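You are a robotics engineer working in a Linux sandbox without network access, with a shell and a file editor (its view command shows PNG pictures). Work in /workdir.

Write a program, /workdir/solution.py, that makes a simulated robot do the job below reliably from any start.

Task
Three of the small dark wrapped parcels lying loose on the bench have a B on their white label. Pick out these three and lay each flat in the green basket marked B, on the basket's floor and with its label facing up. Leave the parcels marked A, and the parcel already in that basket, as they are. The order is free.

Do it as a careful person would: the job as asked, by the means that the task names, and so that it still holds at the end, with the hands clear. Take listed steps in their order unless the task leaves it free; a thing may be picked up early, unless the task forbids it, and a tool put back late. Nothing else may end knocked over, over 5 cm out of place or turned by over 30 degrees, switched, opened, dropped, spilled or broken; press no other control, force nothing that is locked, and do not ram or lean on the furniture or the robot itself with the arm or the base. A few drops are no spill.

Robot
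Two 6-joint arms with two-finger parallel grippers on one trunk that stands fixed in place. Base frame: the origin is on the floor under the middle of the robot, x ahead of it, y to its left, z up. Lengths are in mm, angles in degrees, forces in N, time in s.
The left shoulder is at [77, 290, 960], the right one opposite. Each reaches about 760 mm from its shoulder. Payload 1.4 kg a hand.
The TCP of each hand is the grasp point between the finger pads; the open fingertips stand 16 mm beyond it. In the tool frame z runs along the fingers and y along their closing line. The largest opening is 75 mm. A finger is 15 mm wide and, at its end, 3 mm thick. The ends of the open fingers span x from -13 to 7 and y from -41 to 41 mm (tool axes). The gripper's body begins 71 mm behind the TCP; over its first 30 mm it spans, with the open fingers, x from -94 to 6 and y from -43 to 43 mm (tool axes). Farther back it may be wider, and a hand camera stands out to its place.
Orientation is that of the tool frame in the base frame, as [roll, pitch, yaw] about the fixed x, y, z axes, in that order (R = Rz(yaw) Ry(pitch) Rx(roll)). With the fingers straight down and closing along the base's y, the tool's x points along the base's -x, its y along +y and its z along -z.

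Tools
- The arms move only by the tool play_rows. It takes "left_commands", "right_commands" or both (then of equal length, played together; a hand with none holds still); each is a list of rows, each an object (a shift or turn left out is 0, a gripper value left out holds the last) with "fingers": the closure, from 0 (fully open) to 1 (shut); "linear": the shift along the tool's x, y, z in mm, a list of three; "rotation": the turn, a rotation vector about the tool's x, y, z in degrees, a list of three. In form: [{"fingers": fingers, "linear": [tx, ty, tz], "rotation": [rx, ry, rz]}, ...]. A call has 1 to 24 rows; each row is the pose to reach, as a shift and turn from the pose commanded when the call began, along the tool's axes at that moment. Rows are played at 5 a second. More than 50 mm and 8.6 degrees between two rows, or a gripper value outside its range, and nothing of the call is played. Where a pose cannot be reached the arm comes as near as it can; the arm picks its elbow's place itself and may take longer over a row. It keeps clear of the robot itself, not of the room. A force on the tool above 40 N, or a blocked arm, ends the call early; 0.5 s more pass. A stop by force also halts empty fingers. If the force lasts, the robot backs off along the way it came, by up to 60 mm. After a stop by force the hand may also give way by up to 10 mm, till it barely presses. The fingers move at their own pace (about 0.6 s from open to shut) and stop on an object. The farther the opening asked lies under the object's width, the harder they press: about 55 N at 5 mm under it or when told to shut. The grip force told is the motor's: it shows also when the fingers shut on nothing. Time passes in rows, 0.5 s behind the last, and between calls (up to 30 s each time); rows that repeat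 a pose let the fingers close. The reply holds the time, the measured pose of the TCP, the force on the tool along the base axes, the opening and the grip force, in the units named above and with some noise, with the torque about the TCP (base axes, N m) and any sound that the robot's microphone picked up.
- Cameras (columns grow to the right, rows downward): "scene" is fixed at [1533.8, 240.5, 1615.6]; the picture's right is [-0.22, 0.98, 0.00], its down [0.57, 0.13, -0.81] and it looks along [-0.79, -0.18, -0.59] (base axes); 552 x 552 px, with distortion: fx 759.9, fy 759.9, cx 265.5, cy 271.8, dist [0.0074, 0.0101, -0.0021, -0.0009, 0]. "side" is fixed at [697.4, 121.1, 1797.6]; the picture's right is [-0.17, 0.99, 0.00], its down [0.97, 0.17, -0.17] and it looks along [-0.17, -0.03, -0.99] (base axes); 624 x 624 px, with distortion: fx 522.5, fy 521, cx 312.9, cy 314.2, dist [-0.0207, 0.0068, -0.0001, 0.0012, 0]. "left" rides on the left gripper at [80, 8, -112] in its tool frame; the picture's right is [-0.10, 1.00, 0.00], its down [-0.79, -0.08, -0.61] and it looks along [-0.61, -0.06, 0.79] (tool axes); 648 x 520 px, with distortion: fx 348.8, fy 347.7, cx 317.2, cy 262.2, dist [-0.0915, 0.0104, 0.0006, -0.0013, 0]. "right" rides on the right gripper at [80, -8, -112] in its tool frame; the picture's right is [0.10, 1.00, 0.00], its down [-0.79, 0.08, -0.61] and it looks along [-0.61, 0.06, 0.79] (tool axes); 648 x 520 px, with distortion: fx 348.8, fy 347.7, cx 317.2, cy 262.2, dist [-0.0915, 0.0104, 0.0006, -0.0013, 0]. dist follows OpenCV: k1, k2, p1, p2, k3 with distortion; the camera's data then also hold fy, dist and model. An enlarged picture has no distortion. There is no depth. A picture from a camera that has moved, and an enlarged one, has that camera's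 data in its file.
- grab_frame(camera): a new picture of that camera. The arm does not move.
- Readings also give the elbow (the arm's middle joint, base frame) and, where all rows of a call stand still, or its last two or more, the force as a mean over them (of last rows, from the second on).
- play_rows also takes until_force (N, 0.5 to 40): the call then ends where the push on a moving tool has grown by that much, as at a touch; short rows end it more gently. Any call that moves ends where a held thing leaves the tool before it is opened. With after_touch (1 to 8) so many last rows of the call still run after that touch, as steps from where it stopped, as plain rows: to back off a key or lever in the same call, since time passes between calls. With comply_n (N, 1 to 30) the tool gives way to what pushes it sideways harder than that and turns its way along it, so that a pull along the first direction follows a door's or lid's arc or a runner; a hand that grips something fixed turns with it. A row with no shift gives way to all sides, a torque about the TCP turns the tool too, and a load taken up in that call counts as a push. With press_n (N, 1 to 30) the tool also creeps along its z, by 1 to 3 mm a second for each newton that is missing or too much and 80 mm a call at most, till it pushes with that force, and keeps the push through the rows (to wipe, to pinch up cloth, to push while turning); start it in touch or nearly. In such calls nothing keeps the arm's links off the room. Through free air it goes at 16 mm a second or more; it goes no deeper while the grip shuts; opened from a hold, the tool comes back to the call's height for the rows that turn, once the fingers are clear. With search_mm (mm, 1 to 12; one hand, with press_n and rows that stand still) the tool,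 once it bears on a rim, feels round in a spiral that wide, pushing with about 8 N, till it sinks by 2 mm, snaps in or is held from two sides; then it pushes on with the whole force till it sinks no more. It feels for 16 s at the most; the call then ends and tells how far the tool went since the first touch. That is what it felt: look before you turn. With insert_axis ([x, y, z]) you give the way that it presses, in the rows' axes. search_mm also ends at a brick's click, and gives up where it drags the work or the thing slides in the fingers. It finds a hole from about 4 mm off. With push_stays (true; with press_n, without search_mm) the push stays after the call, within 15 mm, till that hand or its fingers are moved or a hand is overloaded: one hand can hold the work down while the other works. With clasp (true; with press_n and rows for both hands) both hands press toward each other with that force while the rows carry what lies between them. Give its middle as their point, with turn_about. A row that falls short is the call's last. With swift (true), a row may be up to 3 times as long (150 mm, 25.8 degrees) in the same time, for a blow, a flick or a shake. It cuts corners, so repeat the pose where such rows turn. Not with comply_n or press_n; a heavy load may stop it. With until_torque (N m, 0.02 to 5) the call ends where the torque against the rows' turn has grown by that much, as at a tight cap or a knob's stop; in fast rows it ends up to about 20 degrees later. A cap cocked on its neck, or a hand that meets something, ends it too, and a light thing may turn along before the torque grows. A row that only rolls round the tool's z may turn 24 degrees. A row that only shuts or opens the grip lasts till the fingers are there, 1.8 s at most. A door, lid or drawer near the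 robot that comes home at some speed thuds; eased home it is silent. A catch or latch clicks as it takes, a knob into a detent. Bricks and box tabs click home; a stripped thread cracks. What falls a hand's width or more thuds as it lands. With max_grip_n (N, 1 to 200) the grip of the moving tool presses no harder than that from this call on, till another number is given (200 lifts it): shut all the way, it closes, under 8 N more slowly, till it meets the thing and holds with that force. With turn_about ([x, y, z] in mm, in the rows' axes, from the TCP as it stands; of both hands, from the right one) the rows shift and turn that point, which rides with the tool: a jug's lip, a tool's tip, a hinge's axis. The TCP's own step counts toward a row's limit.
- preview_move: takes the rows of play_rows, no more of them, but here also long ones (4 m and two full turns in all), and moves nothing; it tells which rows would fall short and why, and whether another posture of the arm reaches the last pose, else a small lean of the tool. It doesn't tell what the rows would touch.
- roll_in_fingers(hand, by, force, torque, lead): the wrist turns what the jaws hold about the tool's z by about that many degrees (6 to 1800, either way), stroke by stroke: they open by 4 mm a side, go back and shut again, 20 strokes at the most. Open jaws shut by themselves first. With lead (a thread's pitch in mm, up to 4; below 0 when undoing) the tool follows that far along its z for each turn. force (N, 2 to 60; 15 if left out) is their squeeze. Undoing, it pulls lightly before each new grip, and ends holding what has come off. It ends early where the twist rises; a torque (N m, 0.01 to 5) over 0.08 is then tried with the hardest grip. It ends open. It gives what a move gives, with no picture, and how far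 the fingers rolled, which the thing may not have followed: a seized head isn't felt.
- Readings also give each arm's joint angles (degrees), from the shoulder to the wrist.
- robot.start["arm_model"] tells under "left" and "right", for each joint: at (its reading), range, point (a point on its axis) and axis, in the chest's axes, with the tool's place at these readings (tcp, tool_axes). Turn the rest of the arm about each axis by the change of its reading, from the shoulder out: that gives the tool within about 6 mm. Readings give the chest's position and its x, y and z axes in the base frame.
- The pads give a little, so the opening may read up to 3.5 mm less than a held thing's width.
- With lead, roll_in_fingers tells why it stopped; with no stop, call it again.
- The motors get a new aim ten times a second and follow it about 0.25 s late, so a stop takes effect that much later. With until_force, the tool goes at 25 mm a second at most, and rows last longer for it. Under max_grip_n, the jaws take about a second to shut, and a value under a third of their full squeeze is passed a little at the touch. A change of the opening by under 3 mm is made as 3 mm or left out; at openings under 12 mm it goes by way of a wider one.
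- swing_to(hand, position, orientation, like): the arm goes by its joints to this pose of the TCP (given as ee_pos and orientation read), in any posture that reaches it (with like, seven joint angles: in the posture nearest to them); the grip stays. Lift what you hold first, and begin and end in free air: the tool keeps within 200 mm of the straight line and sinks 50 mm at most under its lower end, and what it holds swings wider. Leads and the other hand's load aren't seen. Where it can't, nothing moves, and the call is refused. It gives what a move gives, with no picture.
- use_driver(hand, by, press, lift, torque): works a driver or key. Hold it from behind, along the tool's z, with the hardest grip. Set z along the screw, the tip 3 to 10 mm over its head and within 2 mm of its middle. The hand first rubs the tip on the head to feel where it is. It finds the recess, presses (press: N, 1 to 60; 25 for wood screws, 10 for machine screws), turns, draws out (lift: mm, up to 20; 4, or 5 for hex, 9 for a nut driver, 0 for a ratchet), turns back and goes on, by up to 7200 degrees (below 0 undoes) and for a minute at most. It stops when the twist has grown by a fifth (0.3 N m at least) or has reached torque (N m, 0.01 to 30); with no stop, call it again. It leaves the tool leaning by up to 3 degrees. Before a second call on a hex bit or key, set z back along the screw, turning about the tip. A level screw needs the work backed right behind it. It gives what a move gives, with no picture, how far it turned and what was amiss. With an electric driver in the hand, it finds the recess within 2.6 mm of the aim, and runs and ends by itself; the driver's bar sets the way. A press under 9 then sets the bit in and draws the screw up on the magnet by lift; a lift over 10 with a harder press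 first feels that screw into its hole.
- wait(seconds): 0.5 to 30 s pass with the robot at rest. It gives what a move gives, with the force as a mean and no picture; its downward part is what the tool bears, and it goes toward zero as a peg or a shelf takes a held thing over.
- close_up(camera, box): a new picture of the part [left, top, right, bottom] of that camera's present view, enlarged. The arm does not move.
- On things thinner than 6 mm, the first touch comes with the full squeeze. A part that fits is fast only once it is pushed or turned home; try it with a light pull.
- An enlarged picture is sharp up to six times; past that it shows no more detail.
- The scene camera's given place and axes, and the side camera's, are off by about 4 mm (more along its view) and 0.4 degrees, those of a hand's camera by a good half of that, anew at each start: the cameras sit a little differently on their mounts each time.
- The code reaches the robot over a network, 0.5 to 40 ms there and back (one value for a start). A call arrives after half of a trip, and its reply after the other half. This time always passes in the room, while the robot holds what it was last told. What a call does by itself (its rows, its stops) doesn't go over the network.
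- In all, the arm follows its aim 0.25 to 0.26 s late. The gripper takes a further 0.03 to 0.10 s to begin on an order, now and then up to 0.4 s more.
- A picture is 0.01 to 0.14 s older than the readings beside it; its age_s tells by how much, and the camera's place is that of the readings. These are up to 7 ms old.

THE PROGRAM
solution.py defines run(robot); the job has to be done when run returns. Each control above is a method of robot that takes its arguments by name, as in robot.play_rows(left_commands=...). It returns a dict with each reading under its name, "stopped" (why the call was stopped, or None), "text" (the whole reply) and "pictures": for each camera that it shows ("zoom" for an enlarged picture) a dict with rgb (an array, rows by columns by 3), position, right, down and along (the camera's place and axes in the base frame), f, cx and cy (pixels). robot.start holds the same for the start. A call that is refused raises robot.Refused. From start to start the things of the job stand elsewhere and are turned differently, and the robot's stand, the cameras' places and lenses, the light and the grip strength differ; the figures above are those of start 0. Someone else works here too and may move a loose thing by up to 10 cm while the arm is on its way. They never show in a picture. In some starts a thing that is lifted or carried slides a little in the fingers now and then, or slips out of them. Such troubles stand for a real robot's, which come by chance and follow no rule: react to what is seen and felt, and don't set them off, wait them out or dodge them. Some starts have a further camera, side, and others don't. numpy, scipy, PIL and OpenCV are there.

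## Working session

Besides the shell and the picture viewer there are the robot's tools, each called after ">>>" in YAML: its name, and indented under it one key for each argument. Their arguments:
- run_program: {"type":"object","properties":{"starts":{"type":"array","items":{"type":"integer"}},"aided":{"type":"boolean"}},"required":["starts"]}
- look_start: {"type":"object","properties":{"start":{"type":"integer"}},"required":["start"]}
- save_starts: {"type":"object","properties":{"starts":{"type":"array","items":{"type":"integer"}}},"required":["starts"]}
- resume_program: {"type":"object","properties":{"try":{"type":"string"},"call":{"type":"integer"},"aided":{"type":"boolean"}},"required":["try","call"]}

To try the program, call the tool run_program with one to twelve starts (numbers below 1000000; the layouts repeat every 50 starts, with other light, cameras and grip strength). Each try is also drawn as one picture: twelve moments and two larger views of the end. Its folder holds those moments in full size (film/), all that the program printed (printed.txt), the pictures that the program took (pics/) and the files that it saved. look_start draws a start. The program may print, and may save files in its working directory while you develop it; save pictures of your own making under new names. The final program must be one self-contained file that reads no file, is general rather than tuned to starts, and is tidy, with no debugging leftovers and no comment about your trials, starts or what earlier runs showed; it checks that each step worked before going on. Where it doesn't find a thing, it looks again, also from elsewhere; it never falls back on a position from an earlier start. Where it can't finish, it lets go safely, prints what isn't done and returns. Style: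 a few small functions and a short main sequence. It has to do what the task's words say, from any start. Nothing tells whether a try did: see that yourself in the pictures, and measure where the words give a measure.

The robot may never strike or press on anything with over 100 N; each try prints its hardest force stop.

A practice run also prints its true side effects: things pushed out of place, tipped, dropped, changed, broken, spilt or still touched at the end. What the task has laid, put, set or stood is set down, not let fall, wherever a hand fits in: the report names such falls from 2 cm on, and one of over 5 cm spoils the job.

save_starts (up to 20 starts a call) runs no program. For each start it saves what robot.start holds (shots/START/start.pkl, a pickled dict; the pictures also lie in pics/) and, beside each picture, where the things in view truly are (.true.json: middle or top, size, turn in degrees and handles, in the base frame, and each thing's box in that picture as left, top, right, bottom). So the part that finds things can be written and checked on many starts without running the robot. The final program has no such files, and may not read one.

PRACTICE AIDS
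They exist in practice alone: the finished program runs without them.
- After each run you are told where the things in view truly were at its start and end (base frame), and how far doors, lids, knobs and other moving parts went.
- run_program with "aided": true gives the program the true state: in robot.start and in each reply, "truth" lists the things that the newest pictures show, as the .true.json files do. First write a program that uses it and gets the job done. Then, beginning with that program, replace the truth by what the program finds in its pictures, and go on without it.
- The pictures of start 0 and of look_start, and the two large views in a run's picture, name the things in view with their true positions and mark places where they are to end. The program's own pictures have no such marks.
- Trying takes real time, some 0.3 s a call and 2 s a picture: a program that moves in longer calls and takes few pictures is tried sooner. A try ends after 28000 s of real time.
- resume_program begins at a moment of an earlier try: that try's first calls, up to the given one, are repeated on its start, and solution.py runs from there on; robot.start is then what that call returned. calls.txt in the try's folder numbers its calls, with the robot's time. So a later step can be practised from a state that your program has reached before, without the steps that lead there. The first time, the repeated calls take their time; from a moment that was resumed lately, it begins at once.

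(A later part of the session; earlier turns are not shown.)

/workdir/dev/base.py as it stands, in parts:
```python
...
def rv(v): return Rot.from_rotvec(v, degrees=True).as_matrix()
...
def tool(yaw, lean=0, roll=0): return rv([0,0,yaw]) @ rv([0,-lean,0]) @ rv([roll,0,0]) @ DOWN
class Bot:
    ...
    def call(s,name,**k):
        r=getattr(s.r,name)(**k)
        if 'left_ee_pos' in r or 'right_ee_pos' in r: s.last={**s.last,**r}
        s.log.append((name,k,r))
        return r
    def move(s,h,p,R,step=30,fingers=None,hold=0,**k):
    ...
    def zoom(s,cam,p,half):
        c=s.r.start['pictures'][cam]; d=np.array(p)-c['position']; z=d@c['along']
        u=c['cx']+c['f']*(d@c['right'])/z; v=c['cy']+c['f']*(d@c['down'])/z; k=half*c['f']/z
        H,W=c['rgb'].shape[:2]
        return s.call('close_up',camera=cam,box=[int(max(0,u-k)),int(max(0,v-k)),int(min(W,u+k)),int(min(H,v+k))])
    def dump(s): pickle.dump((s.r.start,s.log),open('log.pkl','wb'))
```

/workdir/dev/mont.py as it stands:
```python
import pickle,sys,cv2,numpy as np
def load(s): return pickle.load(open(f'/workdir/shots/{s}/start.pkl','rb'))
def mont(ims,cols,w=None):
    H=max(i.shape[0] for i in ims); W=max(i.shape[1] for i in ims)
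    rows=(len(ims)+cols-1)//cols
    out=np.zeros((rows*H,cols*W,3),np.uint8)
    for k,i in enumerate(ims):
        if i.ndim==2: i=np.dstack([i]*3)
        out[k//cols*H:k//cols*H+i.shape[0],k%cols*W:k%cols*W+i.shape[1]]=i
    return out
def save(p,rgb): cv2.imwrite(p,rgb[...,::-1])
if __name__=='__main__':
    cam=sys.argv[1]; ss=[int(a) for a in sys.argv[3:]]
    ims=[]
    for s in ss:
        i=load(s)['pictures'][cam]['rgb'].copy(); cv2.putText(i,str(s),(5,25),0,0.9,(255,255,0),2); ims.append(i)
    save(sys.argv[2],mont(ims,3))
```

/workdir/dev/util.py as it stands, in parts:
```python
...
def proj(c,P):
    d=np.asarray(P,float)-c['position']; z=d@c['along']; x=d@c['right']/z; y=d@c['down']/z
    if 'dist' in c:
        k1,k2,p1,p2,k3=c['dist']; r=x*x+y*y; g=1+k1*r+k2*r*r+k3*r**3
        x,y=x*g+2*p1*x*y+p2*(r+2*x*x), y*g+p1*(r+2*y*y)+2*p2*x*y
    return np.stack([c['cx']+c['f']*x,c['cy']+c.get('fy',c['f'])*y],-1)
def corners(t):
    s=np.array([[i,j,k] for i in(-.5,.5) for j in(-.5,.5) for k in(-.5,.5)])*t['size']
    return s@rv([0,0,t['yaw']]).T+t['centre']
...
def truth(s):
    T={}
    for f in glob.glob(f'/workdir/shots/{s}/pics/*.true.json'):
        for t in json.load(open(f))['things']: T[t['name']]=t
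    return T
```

```bash
cd /workdir; cat >> dev/util.py <<'E'
EDG=[(a,b) for a in range(8) for b in range(a) if bin(a^b).count('1')==1]
def draw_box(im,c,t,col=(255,0,255)):
    C=corners(t)
    for a,b in EDG:
        P=np.linspace(C[a],C[b],8); d=P-c['position']; z=d@c['along']
        if z.min()<10 or (np.linalg.norm(d,axis=1)/z).max()>1.9: continue
        cv2.polylines(im,[np.int32(proj(c,P)*8)],False,col,1,cv2.LINE_AA,3)
def gam(i,g=0.7): return (255*(i/255.)**g).astype(np.uint8)
E
python3 - <<'E'
import sys; sys.path.insert(0,'dev')
from util import *
st,log=pickle.load(open('runs/003_start0/log.pkl','rb'))
ims=[]
for n,k,r in log:
    if n=='grab_frame':
        c=r['pictures']['left']; im=gam(c['rgb'])
        for t in r['truth']:
            if 'size' in t: draw_box(im,c,t)
        ims.append(im)
ims=[ims[i] for i in (0,2,4)]
for s in (1,2,5,6,8,12):
    c=load(s)['pictures']['right']; im=gam(c['rgb'])
    for t in truth(s).values():
        if 'size' in t: draw_box(im,c,t)
    ims.append(im)
save('view/a.png',mont(ims,3))
E
```

```text
(no output)
```

View /workdir/view/a.png

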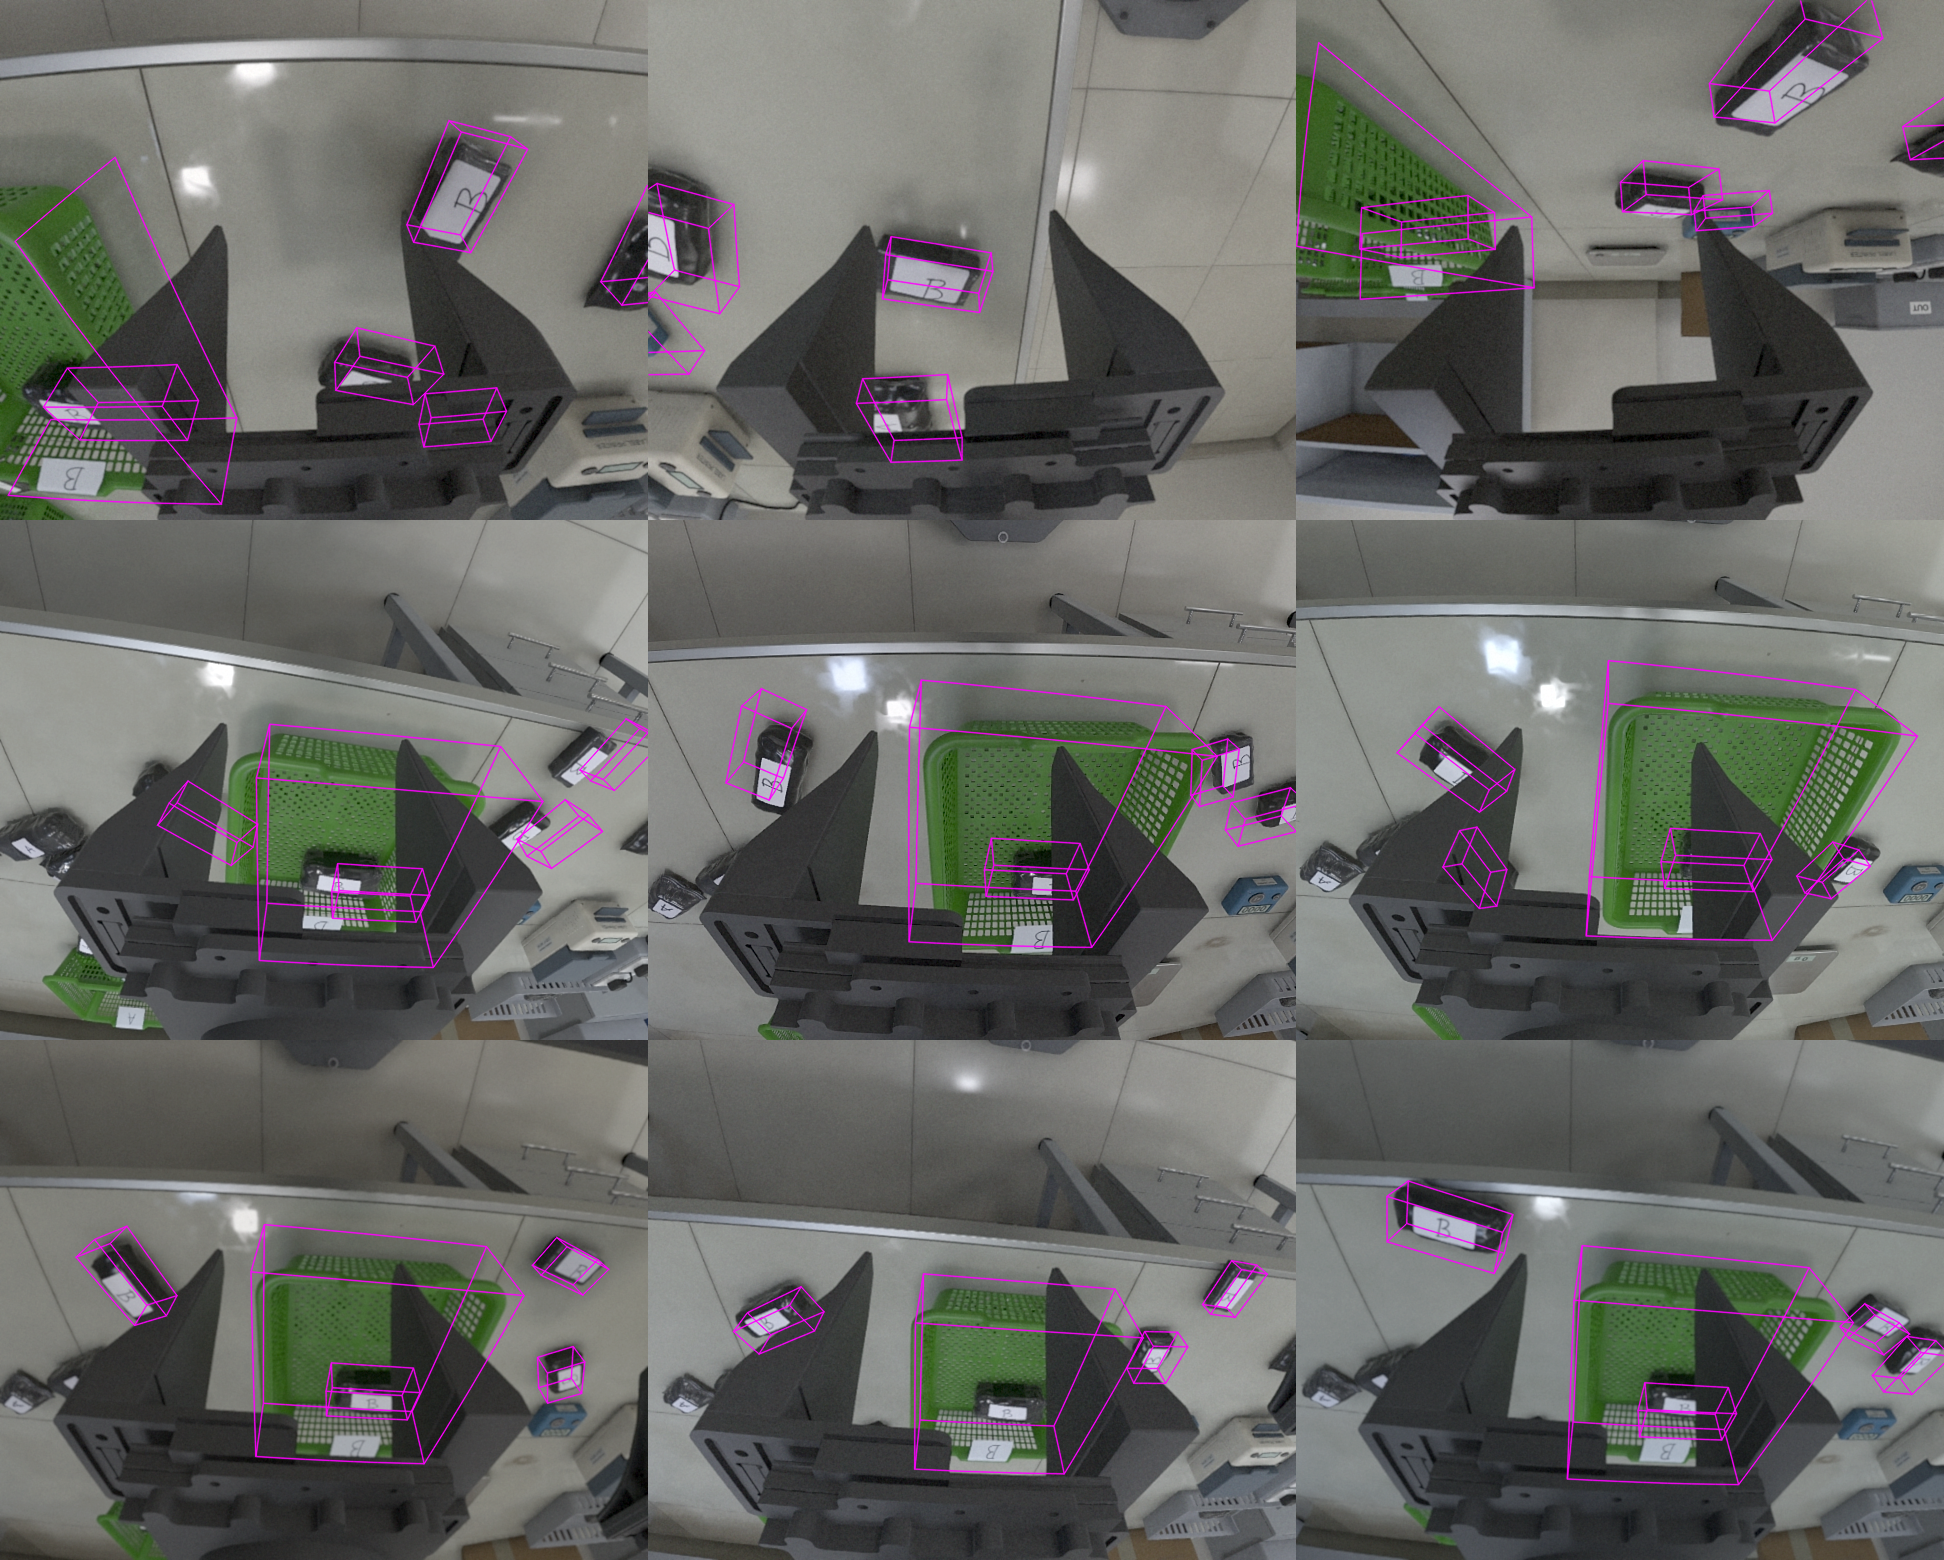

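```bash
cd /workdir; cat dev/base.py > solution.py; cat >> solution.py <<'E'

def run(robot):
    b=Bot(robot)
    T={t['name']:t for t in robot.start['truth']}
    B=np.array(T['basket']['centre'])
    b.move('left',[250,480,1000],tool(30,10)); b.move('right',[250,-480,1000],tool(-30,10))
    for cam in ['scene','side']:
        b.call('grab_frame',camera=cam)
        b.zoom(cam,B,220)
        for n in ['8 by 4 by 2 cm boxed parcel','9 by 6 by 3 cm bundled parcel','11 by 5 by 4 cm bundled parcel']:
            b.zoom(cam,T[n]['centre'],90)
    for h,s in (('left',1),('right',-1)):
        for p,yaw,lean in [([400,200,960],-20,10),([450,100,950],-20,15),([520,80,950],-20,25),([520,80,950],20,25),([520,80,950],-60,25),([500,30,930],-80,20),([530,30,930],-30,35),([550,250,900],-30,20),([450,250,900],-70,0),([450,300,900],0,0),([400,200,960],-20,10)]:
            p=[p[0],p[1]*s,p[2]]
            b.move(h,p,tool(yaw*s,lean),hold=1)
            b.call('grab_frame',camera=h)
        b.move(h,[250,480*s,1000],tool(30*s,10))
    b.dump()
E
```

```text
(no output)
```

>>> run_program:
  starts: [1,2,5,28]
  aided: true

```text
start 1: the program ran to its end; ended at 55 s after 58 calls; force stops 0; side effects: none; picture: runs/004_start1/film.png
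truly, at the start (base frame, mm): 8 by 4 by 2 cm boxed parcel middle [407.0, 265.0, 762.0], turned -14.0 degrees; basket middle [590.0, -20.0, 800.0], turned -90.0 degrees; 9 by 6 by 3 cm bundled parcel middle [539.0, 249.0, 767.0], turned -24.0 degrees; 11 by 5 by 4 cm bundled parcel middle [561.0, -227.0, 771.0], turned 53.0 degrees; unsealed soft mailer middle [520.0, 568.0, 765.0], turned -90.0 degrees; 13 by 7 by 5 cm bundled parcel middle [675.0, 16.0, 778.0], turned -90.0 degrees
truly, at the end (base frame, mm): 8 by 4 by 2 cm boxed parcel middle [407.0, 265.0, 762.0], turned -14.0 degrees; basket middle [590.0, -20.0, 800.0], turned -90.0 degrees; 9 by 6 by 3 cm bundled parcel middle [539.0, 249.0, 767.0], turned -24.0 degrees; 11 by 5 by 4 cm bundled parcel middle [561.0, -227.0, 771.0], turned 53.0 degrees; unsealed soft mailer middle [520.0, 568.0, 765.0], turned -90.0 degrees
truly, parts that move: parcel counter add key slides from 0 (shut) to 2 (open) mm: -0 at the start, -0 to -0 on the way, -0 at the end; parcel counter clear key slides from 0 (shut) to 2 (open) mm: -0 at the start, -0 to -0 on the way, -0 at the end; label printer print key slides from 0 (shut) to 2 (open) mm: -0 at the start, -0 to -0 on the way, -0 at the end; label printer power key slides from 0 (shut) to 2 (open) mm: -0 at the start, -0 to -0 on the way, -0 at the end
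.9, -48.1] None 16.6
move left [530  30 930] err [ -6.7   1.5 -14.2] [ 1.3  2.8 -0.9] F [7.7, -3.4, 1.4] q [29.9, 41.3, 0.0, 65.9, 41.0, 89.2, -0.7] None 18.8
move left [550 250 900] err [-2.7  0.2  8.1] [-0.1 -0.9  0.6] F [-8.9, 0.5, -3.0] q [5.1, 41.9, 0.0, 63.5, 55.3, 81.9, -23.0] None 21.1
move left [450 250 900] err [ 2.1  0.7 -6.1] [-0.7  0.6  0.3] F [5.1, -0.2, 0.4] q [12.2, 34.8, 0.0, 78.7, 67.0, 89.3, -57.5] None 23.0
move left [450 300 900] err [-1.  -3.2  6.4] [ 0.1 -0.6 -1.4] F [-4.3, -0.8, -0.4] q [0.6, 37.1, 0.0, 72.0, 70.2, 90.1, -0.8] None 25.6
move left [400 200 960] err [ 4.   2.5 -6.7] [0.5 0.9 1.4] F [4.4, -1.4, 1.1] q [16.0, 20.2, 0.0, 85.9, 64.9, 89.8, -2.5] None 27.3
move left [ 250  480 1000] err [0.2 0.1 2.1] [ 0.4 -0.8 -0.3] F [-2.3, -3.7, -3.1] q [-42.9, -2.5, 0.0, 101.1, 70.8, 87.4, -13.0] None 30.0
move right [ 400 -200  960] err [-1.5 -3.2  1.7] [ 0.1 -0.4 -0.5] F [-6.5, -0.9, -2.8] q [16.0, 17.6, 0.0, 87.4, 64.6, 89.3, -3.4] None 32.9
move right [ 450 -100  950] err [-0.3 -1.4  0.9] [ 0.3 -0.1  0.8] F [-4.6, -2.2, -2.0] q [26.9, 33.4, 0.0, 67.3, 64.3, 91.3, 6.0] None 34.5
move right [520 -80 950] err [-0.1  5.5  0.9] [-0.1 -0.1 -0. ] F [4.8, 2.2, 2.0] q [26.5, 43.2, 0.0, 52.6, 59.2, 92.9, 5.9] None 35.8
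move right [520 -80 950] err [ 1.8 -3.1  0.3] [-0.2 -0.1 -0.1] F [-7.2, -4.9, -2.7] q [27.8, 49.9, 0.0, 40.1, 72.6, 108.5, 45.0] None 37.5
move right [520 -80 950] err [-0.2  0.7  1.3] [ 0.1 -0.4 -0.3] F [-2.4, -0.3, -0.5] q [23.7, 45.9, 0.0, 47.4, 65.7, 75.6, -33.4] None 40.5
move right [500 -30 930] err [ 2.2 -1.9 -1.9] [-0.2  0.  -0.7] F [-1.8, -1.5, 0.0] q [30.0, 63.6, 0.0, 18.2, 85.0, 75.1, -47.7] None 41.8
move right [530 -30 930] err [-0.4  1.  -9.5] [-0.4  1.3  1.2] F [4.7, 1.6, 0.7] q [29.8, 41.1, 0.0, 65.9, 39.3, 88.9, -1.0] None 43.9
move right [ 550 -250  900] err [-2.4  1.  11.4] [ 0.1 -1.2 -0.8] F [-3.2, -0.1, 0.0] q [5.2, 41.6, 0.0, 63.3, 55.4, 81.9, -22.7] None 46.3
move right [ 450 -250  900] err [ 0.3 -2.2 -6.7] [0.3 0.8 0.2] F [4.1, 1.3, 0.7] q [12.3, 34.5, 0.0, 79.3, 66.9, 89.6, -57.9] None 48.2
move right [ 450 -300  900] err [-0.7  2.5  3.5] [-0.1 -0.4  0.7] F [2.0, 0.6, 0.4] q [0.4, 37.5, 0.0, 72.1, 70.0, 90.0, -0.3] None 50.7
move right [ 400 -200  960] err [ 3.5  0.1 -3.5] [ 0.   0.5 -0.7] F [2.9, 0.4, -0.3] q [16.3, 19.8, 0.0, 85.8, 65.0, 89.3, -2.9] None 52.5
move right [ 250 -480 1000] err [-2.6 -0.5  1.1] [-0.1 -0.3  0. ] F [-3.9, 3.5, -4.1] q [-43.3, -2.4, 0.0, 101.1, 71.2, 87.6, -13.0] None 55.2

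start 2: the program ran to its end; ended at 56 s after 58 calls; force stops 0; side effects: none; picture: runs/004_start2/film.png
truly, at the start (base frame, mm): 8 by 4 by 2 cm boxed parcel middle [444.0, 211.0, 762.0], turned -153.0 degrees; basket middle [540.0, -20.0, 800.0], turned -90.0 degrees; 9 by 6 by 3 cm bundled parcel middle [505.0, 330.0, 767.0], turned 114.0 degrees; 11 by 5 by 4 cm bundled parcel middle [452.0, -324.0, 771.0], turned 155.0 degrees; unsealed soft mailer middle [470.0, 568.0, 765.0], turned -90.0 degrees; 13 by 7 by 5 cm bundled parcel middle [625.0, 16.0, 778.0], turned -90.0 degrees
truly, at the end (base frame, mm): 8 by 4 by 2 cm boxed parcel middle [444.0, 211.0, 762.0], turned -153.0 degrees; basket middle [540.0, -20.0, 800.0], turned -90.0 degrees; 9 by 6 by 3 cm bundled parcel middle [505.0, 330.0, 767.0], turned 114.0 degrees; 11 by 5 by 4 cm bundled parcel middle [452.0, -324.0, 771.0], turned 155.0 degrees; unsealed soft mailer middle [470.0, 568.0, 765.0], turned -90.0 degrees; 13 by 6 by 4 cm bundled parcel middle [626.0, -441.0, 772.0], turned -62.0 degrees
truly, parts that move: parcel counter add key slides from 0 (shut) to 2 (open) mm: -0 at the start, -0 to -0 on the way, -0 at the end; parcel counter clear key slides from 0 (shut) to 2 (open) mm: -0 at the start, -0 to -0 on the way, -0 at the end; label printer print key slides from 0 (shut) to 2 (open) mm: -0 at the start, -0 to -0 on the way, -0 at the end; label printer power key slides from 0 (shut) to 2 (open) mm: -0 at the start, -0 to -0 on the way, -0 at the end; label printer lid turns from 0 (shut) to 105 (open) degrees: -0 at the start, -0 to -0 on the way, -0 at the end; parcel scale tare button slides from 0 (shut) to 2 (open) mm: -0 at the start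, -0 to -0 on the way, -0 at the end
7, 74.9, -48.2] None 16.8
move left [530  30 930] err [ -1.6  -1.  -11.1] [ 0.3  1.5 -0.9] F [6.8, -3.3, 1.9] q [29.8, 41.1, 0.0, 66.2, 39.2, 88.9, -0.7] None 18.9
move left [550 250 900] err [-1.4  0.8 10.1] [-0.2 -1.4  0.8] F [2.2, -0.6, 0.2] q [5.0, 41.7, 0.0, 63.5, 55.1, 81.9, -22.9] None 21.4
move left [450 250 900] err [-0.1 -0.9 -5.8] [-0.4  0.9  0.1] F [5.0, -1.0, 0.2] q [12.6, 34.6, 0.0, 78.8, 67.3, 89.3, -57.3] None 23.3
move left [450 300 900] err [-0.5 -0.8  5.3] [ 0.3 -0.7 -0.7] F [-2.2, 0.4, 0.0] q [0.3, 37.2, 0.0, 72.1, 70.0, 90.3, -0.4] None 25.8
move left [400 200 960] err [ 0.7  1.3 -3.8] [0.3 0.8 0.7] F [4.4, -0.5, 0.6] q [16.3, 19.4, 0.0, 86.3, 65.2, 89.5, -2.9] None 27.6
move left [ 250  480 1000] err [ 1.5 -1.9 -2.3] [ 0.2 -0.4 -0.2] F [-2.9, -2.5, -3.6] q [-42.3, -2.3, 0.0, 101.9, 70.2, 87.8, -12.3] None 30.3
move right [ 400 -200  960] err [ 3.7 -2.8  2.8] [ 0.1 -0.4 -0.2] F [-4.5, -1.0, -1.9] q [15.9, 18.7, 0.0, 85.8, 65.2, 89.3, -3.8] None 33.2
move right [ 450 -100  950] err [0.4 1.7 2.1] [ 0.1 -0.1  0.3] F [-5.4, -3.4, -1.5] q [27.3, 34.0, 0.0, 65.9, 65.0, 91.7, 6.7] None 34.8
move right [520 -80 950] err [-0.1  0.6  0.7] [ 0.1  0.  -0.2] F [1.4, 0.5, 2.3] q [26.0, 42.5, 0.0, 53.9, 58.7, 92.5, 5.6] None 36.1
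move right [520 -80 950] err [ 0.7 -3.1 -0.4] [ 0.3 -0.3  0.3] F [2.4, 1.6, 2.1] q [27.7, 48.6, 0.0, 42.6, 70.9, 108.1, 44.7] None 37.9
move right [520 -80 950] err [-0.7  1.  -0.2] [-0.5 -0.1 -0.4] F [-4.4, -1.7, -1.1] q [23.9, 46.4, 0.0, 46.7, 66.3, 76.2, -33.3] None 40.6
move right [500 -30 930] err [ 0.8 -0.4 -4.3] [ 0.1  0.4 -0.2] F [-1.6, -0.9, 0.3] q [30.1, 62.3, 0.0, 21.5, 83.3, 74.7, -47.9] None 42.0
move right [530 -30 930] err [-1.3 -1.2 -6.7] [-0.7  1.2  0.6] F [6.5, 2.5, 0.5] q [29.7, 40.7, 0.0, 65.9, 39.8, 89.5, -0.7] None 44.1
move right [ 550 -250  900] err [1.1 0.6 7.6] [ 0.3 -1.5 -0.8] F [-6.8, -0.5, -2.1] q [5.1, 42.2, 0.0, 63.3, 54.6, 81.8, -22.7] None 46.4
move right [ 450 -250  900] err [-1.5  0.6 -6. ] [0.7 1.2 0.1] F [4.6, 0.1, -0.6] q [12.5, 34.5, 0.0, 79.1, 67.5, 89.1, -57.6] None 48.4
move right [ 450 -300  900] err [ 1.1 -0.7  6.2] [-0.3 -1.   0.8] F [-5.4, -0.2, -1.8] q [0.1, 37.2, 0.0, 71.8, 69.9, 90.3, -0.7] None 51.0
move right [ 400 -200  960] err [ 0.6  0.5 -4.8] [-0.3  0.8 -0.8] F [-0.5, -0.1, -2.1] q [16.6, 19.4, 0.0, 86.4, 64.9, 89.6, -2.6] None 52.8
move right [ 250 -480 1000] err [0.6 0.  1.5] [-0.1 -0.4  0.3] F [-3.1, 3.5, -4.3] q [-42.8, -2.0, 0.0, 100.8, 71.1, 87.6, -12.9] None 55.5

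start 5: the program ran to its end; ended at 56 s after 58 calls; force stops 0; side effects: none; picture: runs/004_start5/film.png
truly, at the start (base frame, mm): 8 by 4 by 2 cm boxed parcel middle [368.0, 265.0, 762.0], turned 82.0 degrees; basket middle [540.0, -70.0, 800.0], turned -90.0 degrees; 9 by 6 by 3 cm bundled parcel middle [652.0, 173.0, 767.0], turned -15.0 degrees; 11 by 5 by 4 cm bundled parcel middle [490.0, -362.0, 771.0], turned 45.0 degrees; 13 by 7 by 5 cm bundled parcel middle [625.0, -34.0, 778.0], turned -90.0 degrees; 10 by 3 by 7 cm boxed parcel middle [665.0, -363.0, 783.0], turned -160.0 degrees
truly, at the end (base frame, mm): 8 by 4 by 2 cm boxed parcel middle [368.0, 265.0, 762.0], turned 82.0 degrees; basket middle [540.0, -70.0, 800.0], turned -90.0 degrees; 9 by 6 by 3 cm bundled parcel middle [652.0, 173.0, 767.0], turned -15.0 degrees; 11 by 5 by 4 cm bundled parcel middle [490.0, -362.0, 771.0], turned 45.0 degrees; unsealed soft mailer middle [470.0, 518.0, 765.0], turned -90.0 degrees; 13 by 6 by 4 cm bundled parcel middle [626.0, -491.0, 772.0], turned -62.0 degrees
truly, parts that move: parcel counter add key slides from 0 (shut) to 2 (open) mm: -0 at the start, -0 to -0 on the way, -0 at the end; parcel counter clear key slides from 0 (shut) to 2 (open) mm: -0 at the start, -0 to -0 on the way, -0 at the end; label printer print key slides from 0 (shut) to 2 (open) mm: -0 at the start, -0 to -0 on the way, -0 at the end; label printer lid turns from 0 (shut) to 105 (open) degrees: -0 at the start, -0 to -0 on the way, -0 at the end; parcel scale tare button slides from 0 (shut) to 2 (open) mm: -0 at the start, -0 to -0 on the way, -0 at the end; label printer power key slides from 0 (shut) to 2 (open) mm: -0 at the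 start, -0 to -0 on the way, -0 at the end; bag sealer time dial turns from -60 (shut) to 60 (open) degrees: -60 at the start, -60 to -60 on the way, -60 at the end
4.8, -48.0] None 17.6
move left [530  30 930] err [-0.4  0.9 -9.6] [ 0.5  1.1 -0.6] F [5.9, -2.8, 0.6] q [29.6, 40.8, 0.0, 66.4, 39.0, 89.3, -0.7] None 19.7
move left [550 250 900] err [ 0.3 -0.9  8.5] [-0.3 -1.2  0.4] F [-1.5, -0.5, 0.2] q [5.1, 42.4, 0.0, 62.6, 55.5, 81.7, -23.1] None 22.0
move left [450 250 900] err [ 1.2 -0.5 -5.8] [-0.4  0.6  0.5] F [3.9, -0.8, -0.3] q [12.5, 34.6, 0.0, 78.9, 66.9, 89.4, -57.0] None 24.0
move left [450 300 900] err [-2.7 -0.9  5. ] [ 0.2 -0.2 -1.3] F [-4.3, -0.6, -0.8] q [0.3, 37.1, 0.0, 72.3, 70.3, 90.2, -1.0] None 26.5
move left [400 200 960] err [ 3.3  1.  -3.6] [0.1 0.4 0.9] F [6.6, -1.6, 1.8] q [16.2, 19.6, 0.0, 86.0, 64.8, 89.5, -2.9] None 28.2
move left [ 250  480 1000] err [-0.4 -0.5  1.2] [ 0.3 -0.3 -0.5] F [-0.1, 1.3, 0.3] q [-42.7, -2.2, 0.0, 101.0, 71.1, 87.7, -13.0] None 31.1
move right [ 400 -200  960] err [ 2.9 -2.   4.6] [ 0.4 -0.8 -0.3] F [-4.3, -1.2, -1.8] q [16.0, 18.2, 0.0, 86.1, 64.9, 89.2, -3.6] None 34.1
move right [ 450 -100  950] err [-0.4  0.8  1.4] [ 0.1 -0.1  0.6] F [2.3, 0.8, 1.0] q [27.3, 33.7, 0.0, 66.6, 64.7, 91.6, 6.4] None 35.6
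move right [520 -80 950] err [-1.9  2.3  0.5] [-0.2  0.2 -0. ] F [5.5, 1.9, 1.6] q [26.3, 42.5, 0.0, 53.8, 59.0, 92.7, 5.7] None 37.1
move right [520 -80 950] err [ 1.1 -2.8 -0.4] [ 0.2 -0.1  0.1] F [-6.3, -4.2, -2.4] q [27.7, 49.4, 0.0, 41.2, 71.8, 108.1, 44.8] None 38.9
move right [520 -80 950] err [-0.3  1.5 -0.2] [-0.4 -0.4 -0.5] F [-12.1, -5.4, -4.5] q [23.9, 46.2, 0.0, 47.1, 65.8, 76.2, -33.3] None 41.6
move right [500 -30 930] err [ 1.8 -1.6  0.3] [ 0.1 -0.  -0.2] F [-3.8, -2.6, 1.7] q [30.0, 63.7, 0.0, 17.5, 85.6, 74.8, -48.1] None 42.9
move right [530 -30 930] err [-1.1  0.6 -9.9] [-0.4  1.3  0.5] F [5.4, 2.5, 1.0] q [29.8, 40.9, 0.0, 66.4, 39.0, 89.3, -0.4] None 45.0
move right [ 550 -250  900] err [-1.1 -0.2  6.6] [ 0.2 -0.9 -0.5] F [-7.5, -0.2, -2.2] q [5.0, 42.3, 0.0, 63.2, 55.2, 81.7, -23.1] None 47.4
move right [ 450 -250  900] err [ 2.5  0.2 -4.9] [0.4 0.7 0. ] F [4.5, 1.1, 0.6] q [12.5, 34.9, 0.0, 78.2, 67.4, 89.5, -57.5] None 49.3
move right [ 450 -300  900] err [-1.3  1.8  5.1] [ 0.  -0.9  0.9] F [-0.5, 0.1, 0.7] q [0.3, 36.7, 0.0, 72.8, 69.6, 90.0, -0.6] None 51.8
move right [ 400 -200  960] err [ 2.2 -1.5 -4.4] [-0.3  0.8 -0.9] F [2.4, 1.4, -0.1] q [16.2, 19.6, 0.0, 86.1, 65.1, 89.5, -2.9] None 53.5
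move right [ 250 -480 1000] err [-1.3 -0.4  0.3] [-0.6 -0.4  0.3] F [-2.4, 3.7, -4.2] q [-42.9, -2.5, 0.0, 101.5, 70.6, 87.8, -13.0] None 56.2

start 28: the program ran to its end; ended at 57 s after 58 calls; force stops 0; side effects: none; picture: runs/004_start28/film.png
truly, at the start (base frame, mm): 8 by 4 by 2 cm boxed parcel middle [496.0, 181.0, 762.0], turned 24.0 degrees; basket middle [540.0, -20.0, 800.0], turned -90.0 degrees; 9 by 6 by 3 cm bundled parcel middle [571.0, 318.0, 767.0], turned -160.0 degrees; 11 by 5 by 4 cm bundled parcel middle [552.0, -193.0, 771.0], turned 180.0 degrees; 13 by 7 by 5 cm bundled parcel middle [625.0, 16.0, 778.0], turned -90.0 degrees; unsealed soft mailer middle [470.0, 568.0, 765.0], turned -90.0 degrees; parcel counter add key middle [699.0, 374.0, 781.0], slid to -0.0 (shut 0.0, open 2.0)
truly, at the end (base frame, mm): 8 by 4 by 2 cm boxed parcel middle [496.0, 181.0, 762.0], turned 24.0 degrees; basket middle [540.0, -20.0, 800.0], turned -90.0 degrees; 9 by 6 by 3 cm bundled parcel middle [571.0, 318.0, 767.0], turned -160.0 degrees; 11 by 5 by 4 cm bundled parcel middle [552.0, -193.0, 771.0], turned 180.0 degrees; unsealed soft mailer middle [470.0, 568.0, 765.0], turned -90.0 degrees; 13 by 6 by 4 cm bundled parcel middle [626.0, -441.0, 772.0], turned -62.0 degrees
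truly, parts that move: parcel counter add key slides from 0 (shut) to 2 (open) mm: -0 at the start, -0 to -0 on the way, -0 at the end; parcel counter clear key slides from 0 (shut) to 2 (open) mm: -0 at the start, -0 to -0 on the way, -0 at the end; label printer print key slides from 0 (shut) to 2 (open) mm: -0 at the start, -0 to -0 on the way, -0 at the end; label printer power key slides from 0 (shut) to 2 (open) mm: -0 at the start, -0 to -0 on the way, -0 at the end; label printer lid turns from 0 (shut) to 105 (open) degrees: -0 at the start, -0 to -0 on the way, -0 at the end; parcel scale tare button slides from 0 (shut) to 2 (open) mm: -0 at the start, -0 to -0 on the way, -0 at the end
4] None 17.8
move left [530  30 930] err [ -1.6  -1.6 -17.5] [ 0.9  2.  -0.6] F [11.2, -5.4, 2.6] q [30.0, 42.0, 0.0, 65.9, 39.3, 89.4, -0.4] None 20.0
move left [550 250 900] err [-1.4  1.   9.8] [ 0.1 -1.   0.5] F [-9.5, 0.6, -3.1] q [5.1, 42.1, 0.0, 62.8, 55.7, 82.1, -23.2] None 22.4
move left [450 250 900] err [ 1.2 -0.5 -7.8] [-0.7  0.7 -0. ] F [5.9, -0.9, -0.1] q [12.4, 34.7, 0.0, 79.1, 66.7, 89.2, -57.6] None 24.3
move left [450 300 900] err [-1.3 -1.8  7.1] [-0.  -0.5 -0.7] F [-5.5, -0.9, -1.1] q [0.3, 37.2, 0.0, 71.7, 70.6, 90.0, -0.4] None 26.9
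move left [400 200 960] err [ 2.4  1.  -5.7] [0.3 0.6 0.7] F [3.9, -1.7, 1.9] q [16.3, 19.7, 0.0, 86.4, 64.7, 89.7, -3.0] None 28.6
move left [ 250  480 1000] err [-0.3 -1.2  1.8] [ 0.2 -0.4  0. ] F [-3.4, -3.8, -4.3] q [-42.7, -2.4, 0.0, 101.0, 71.1, 87.7, -12.5] None 31.4
move right [ 400 -200  960] err [ 5.1 -4.1  4.4] [ 0.5 -0.7 -0.7] F [-3.7, -2.9, -1.4] q [15.6, 18.6, 0.0, 85.5, 65.2, 89.1, -3.7] None 34.3
move right [ 450 -100  950] err [-1.5  2.7  2.3] [0.4 0.3 0.9] F [1.1, 1.1, 0.7] q [27.4, 33.9, 0.0, 66.1, 65.2, 91.2, 6.4] None 35.8
move right [520 -80 950] err [-3.7  2.6  2.1] [0.1 0.3 0.3] F [-7.0, -3.4, -2.8] q [26.3, 42.2, 0.0, 54.0, 59.2, 92.4, 5.5] None 37.2
move right [520 -80 950] err [ 2.2 -3.1 -1.9] [-0.2 -0.6 -0.4] F [-6.4, -4.5, -2.6] q [27.9, 49.1, 0.0, 42.1, 71.0, 108.8, 45.3] None 39.1
move right [520 -80 950] err [-1.1  1.7 -1.5] [-0.2 -0.3 -0.4] F [-11.7, -4.1, -4.3] q [23.9, 45.7, 0.0, 48.3, 65.1, 75.9, -33.2] None 42.1
move right [500 -30 930] err [27.1 14.3  7. ] [ 3.7 -6.2 -0.1] F [-2.2, -0.3, -1.0] q [30.1, 64.3, 0.0, 16.0, 79.3, 74.8, -48.0] None 43.4
move right [530 -30 930] err [-29.1 -14.1 -14.4] [-4.2  7.8  1.4] F [4.8, 3.6, -0.8] q [29.9, 40.4, 0.0, 65.8, 47.6, 89.1, -1.1] None 45.6
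move right [ 550 -250  900] err [-1.4 -4.8  7.7] [ 0.1 -1.5 -1.3] F [0.5, 0.1, 0.1] q [4.5, 41.5, 0.0, 64.5, 54.2, 82.0, -22.9] None 47.9
move right [ 450 -250  900] err [ 0.4  1.3 -8.1] [ 0.6  1.1 -0.1] F [4.2, 0.3, 0.1] q [12.5, 34.9, 0.0, 78.9, 67.0, 89.2, -57.4] None 49.9
move right [ 450 -300  900] err [-0.3  3.4  7.3] [-0.2 -0.6  1.1] F [-0.7, -0.1, 0.0] q [0.7, 37.2, 0.0, 71.5, 70.6, 90.2, -0.5] None 52.4
move right [ 400 -200  960] err [ 1.4 -3.6 -2.2] [-0.7  0.8 -1.4] F [2.8, 1.0, -0.1] q [16.1, 19.5, 0.0, 85.8, 65.6, 90.0, -2.6] None 54.1
move right [ 250 -480 1000] err [ 0.7 -1.9 -4.7] [ 0.3 -0.5  0.9] F [-3.0, 5.4, -3.1] q [-43.3, -1.7, 0.0, 101.8, 69.9, 87.0, -13.9] None 56.9
```

```bash
cd /workdir; python3 - <<'E'
import sys; sys.path.insert(0,'dev')
from util import *
ims=[];ps=[]
for s in (1,2,28):
    st,log=pickle.load(open(f'runs/004_start{s}/log.pkl','rb'))
    z=[r['pictures']['zoom']['rgb'] for n,k,r in log if n=='close_up']
    ims+=[gam(z[0]),gam(z[4])]
    ps+=[cv2.resize(gam(z[i]),(330,330),interpolation=cv2.INTER_AREA) for i in (1,2,3,5,6,7)]
save('view/a.png',mont(ims[0::2]+ims[1::2],3)); save('view/b.png',mont(ps,6))
E
```

```text
(no output)
```

View /workdir/view/a.png

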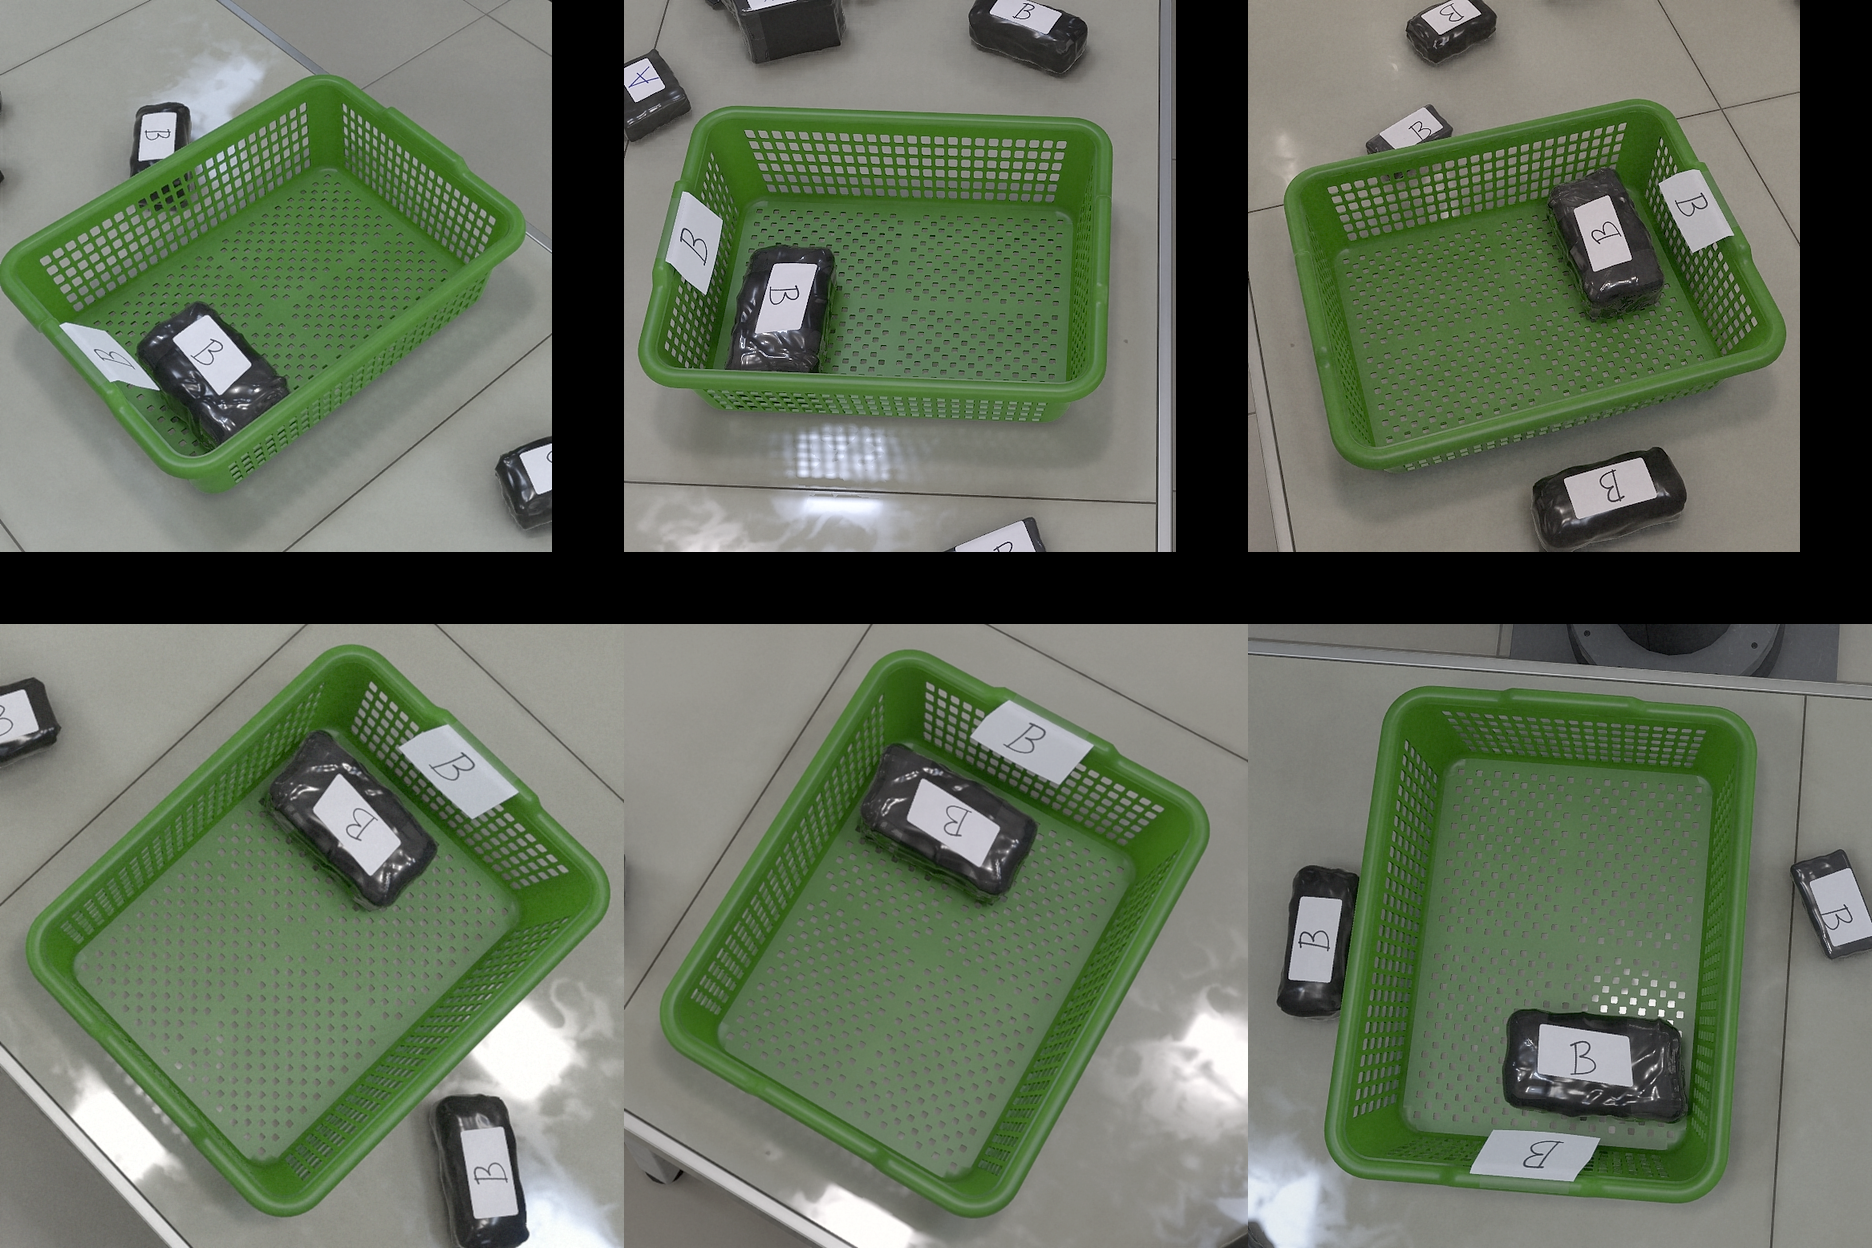

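View /workdir/view/b.png

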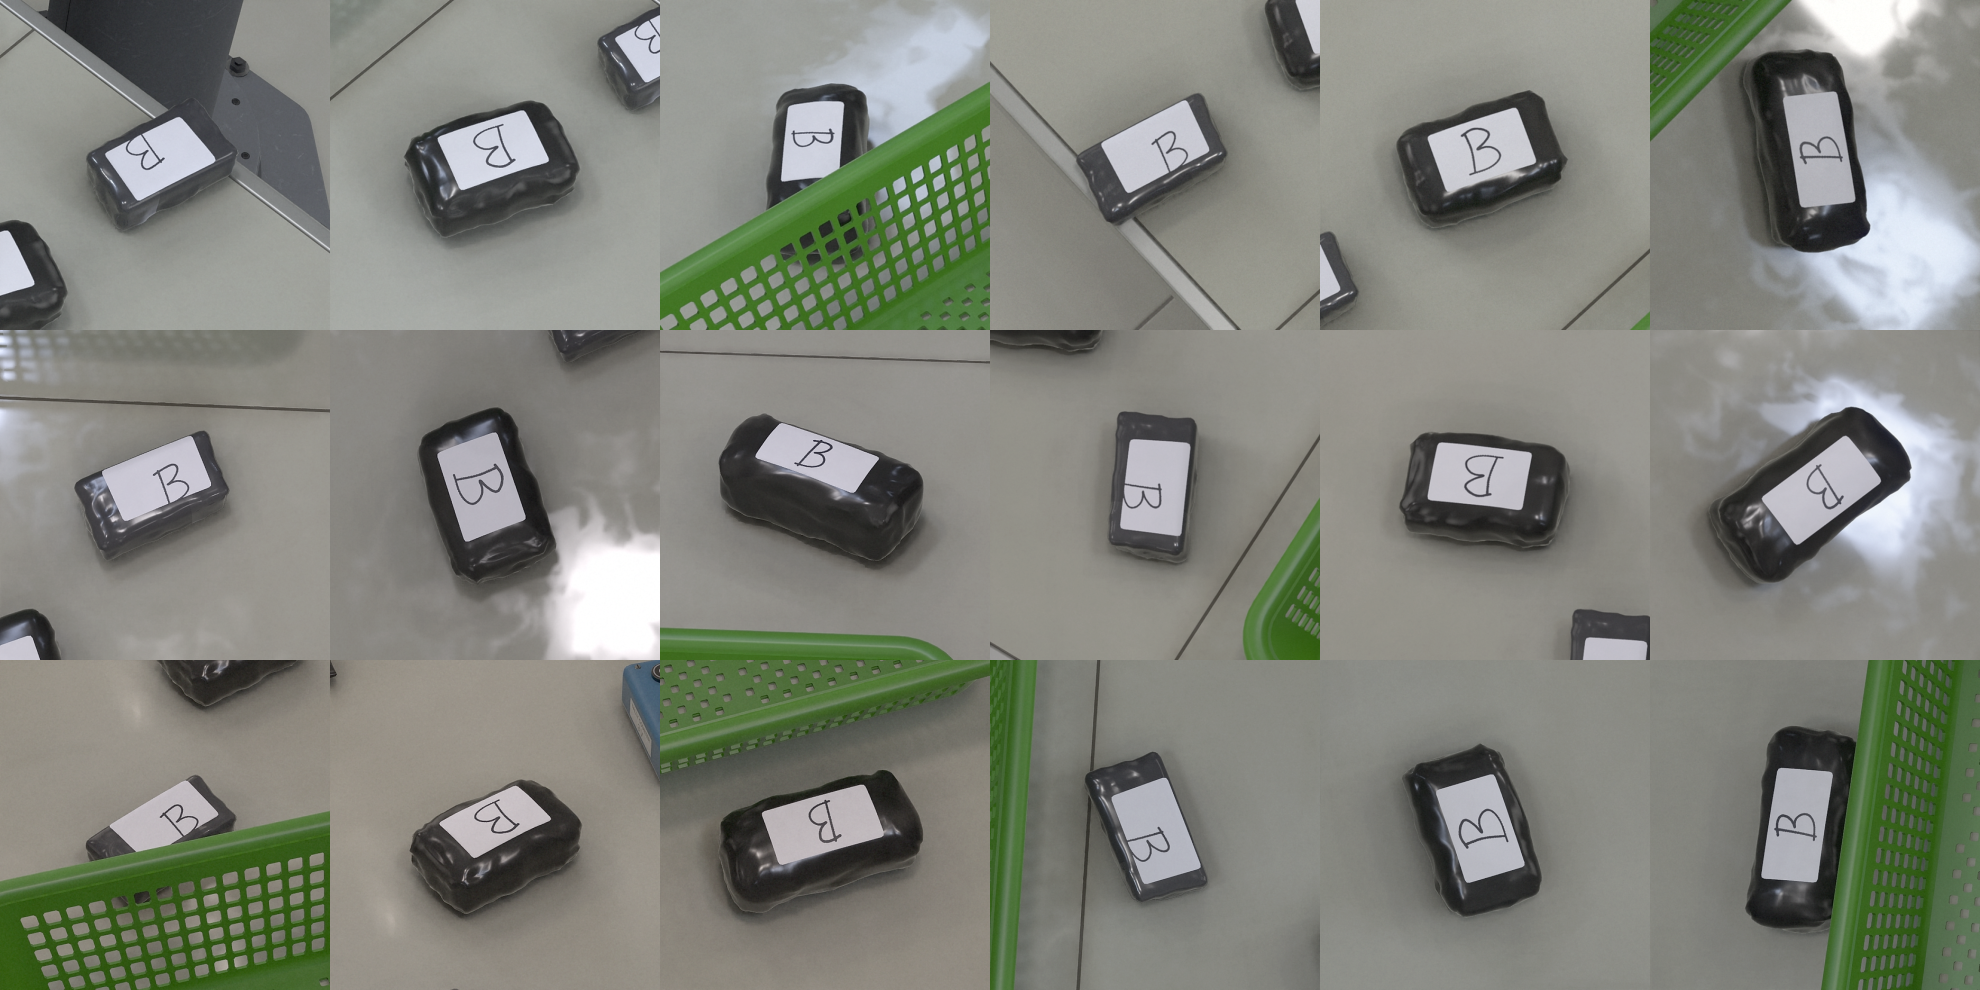

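```bash
cd /workdir; cat >> dev/util.py <<'E'
NAMES=['8 by 4 by 2 cm boxed parcel','9 by 6 by 3 cm bundled parcel','11 by 5 by 4 cm bundled parcel']
def ortho(c,centre,yaw,half,res):
    u,v=np.meshgrid(np.arange(-half[0],half[0],res),-np.arange(-half[1],half[1],res))
    P=np.stack([u,v,0*u],-1)@rv([0,0,yaw]).T+centre
    m=proj(c,P).astype(np.float32)
    return cv2.remap(c['rgb'],m[...,0],m[...,1],cv2.INTER_LINEAR)
def grid(im,res,step):
    im=im.copy(); H,W=im.shape[:2]
    o=im.copy()
    for k in range(-40,41):
        col=(255,0,0) if k%5==0 else (255,255,0)
        cv2.line(o,(int(W/2+k*step/res),0),(int(W/2+k*step/res),H),col,1); cv2.line(o,(0,int(H/2+k*step/res)),(W,int(H/2+k*step/res)),col,1)
    return cv2.addWeighted(im,.7,o,.3,0)
E
python3 - <<'E'
import sys; sys.path.insert(0,'dev')
from util import *
ims=[];ps=[]
for s in (2,28):
    st,log=pickle.load(open(f'runs/004_start{s}/log.pkl','rb')); T=truth(s)
    z=[r['pictures']['zoom'] for n,k,r in log if n=='close_up']
    B=T['basket']['centre']
    if s==28:
        for zz in (754,845): ims.append(grid(gam(ortho(z[4],[B[0],B[1],zz],0,(190,150),0.4)),0.4,10))
    for i in range(3):
        t=T[NAMES[i]]
        ps.append(grid(gam(ortho(z[5+i],t['centre'][:2]+[t['foot_top_z'][1]],t['yaw'],(63,40),0.2)),0.2,10))
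a=mont(ims,2); b=mont(ps,3)
save('view/a.png',np.vstack([a[:,:1890],b[:,:1890]]))
E
```

```text
(no output)
```

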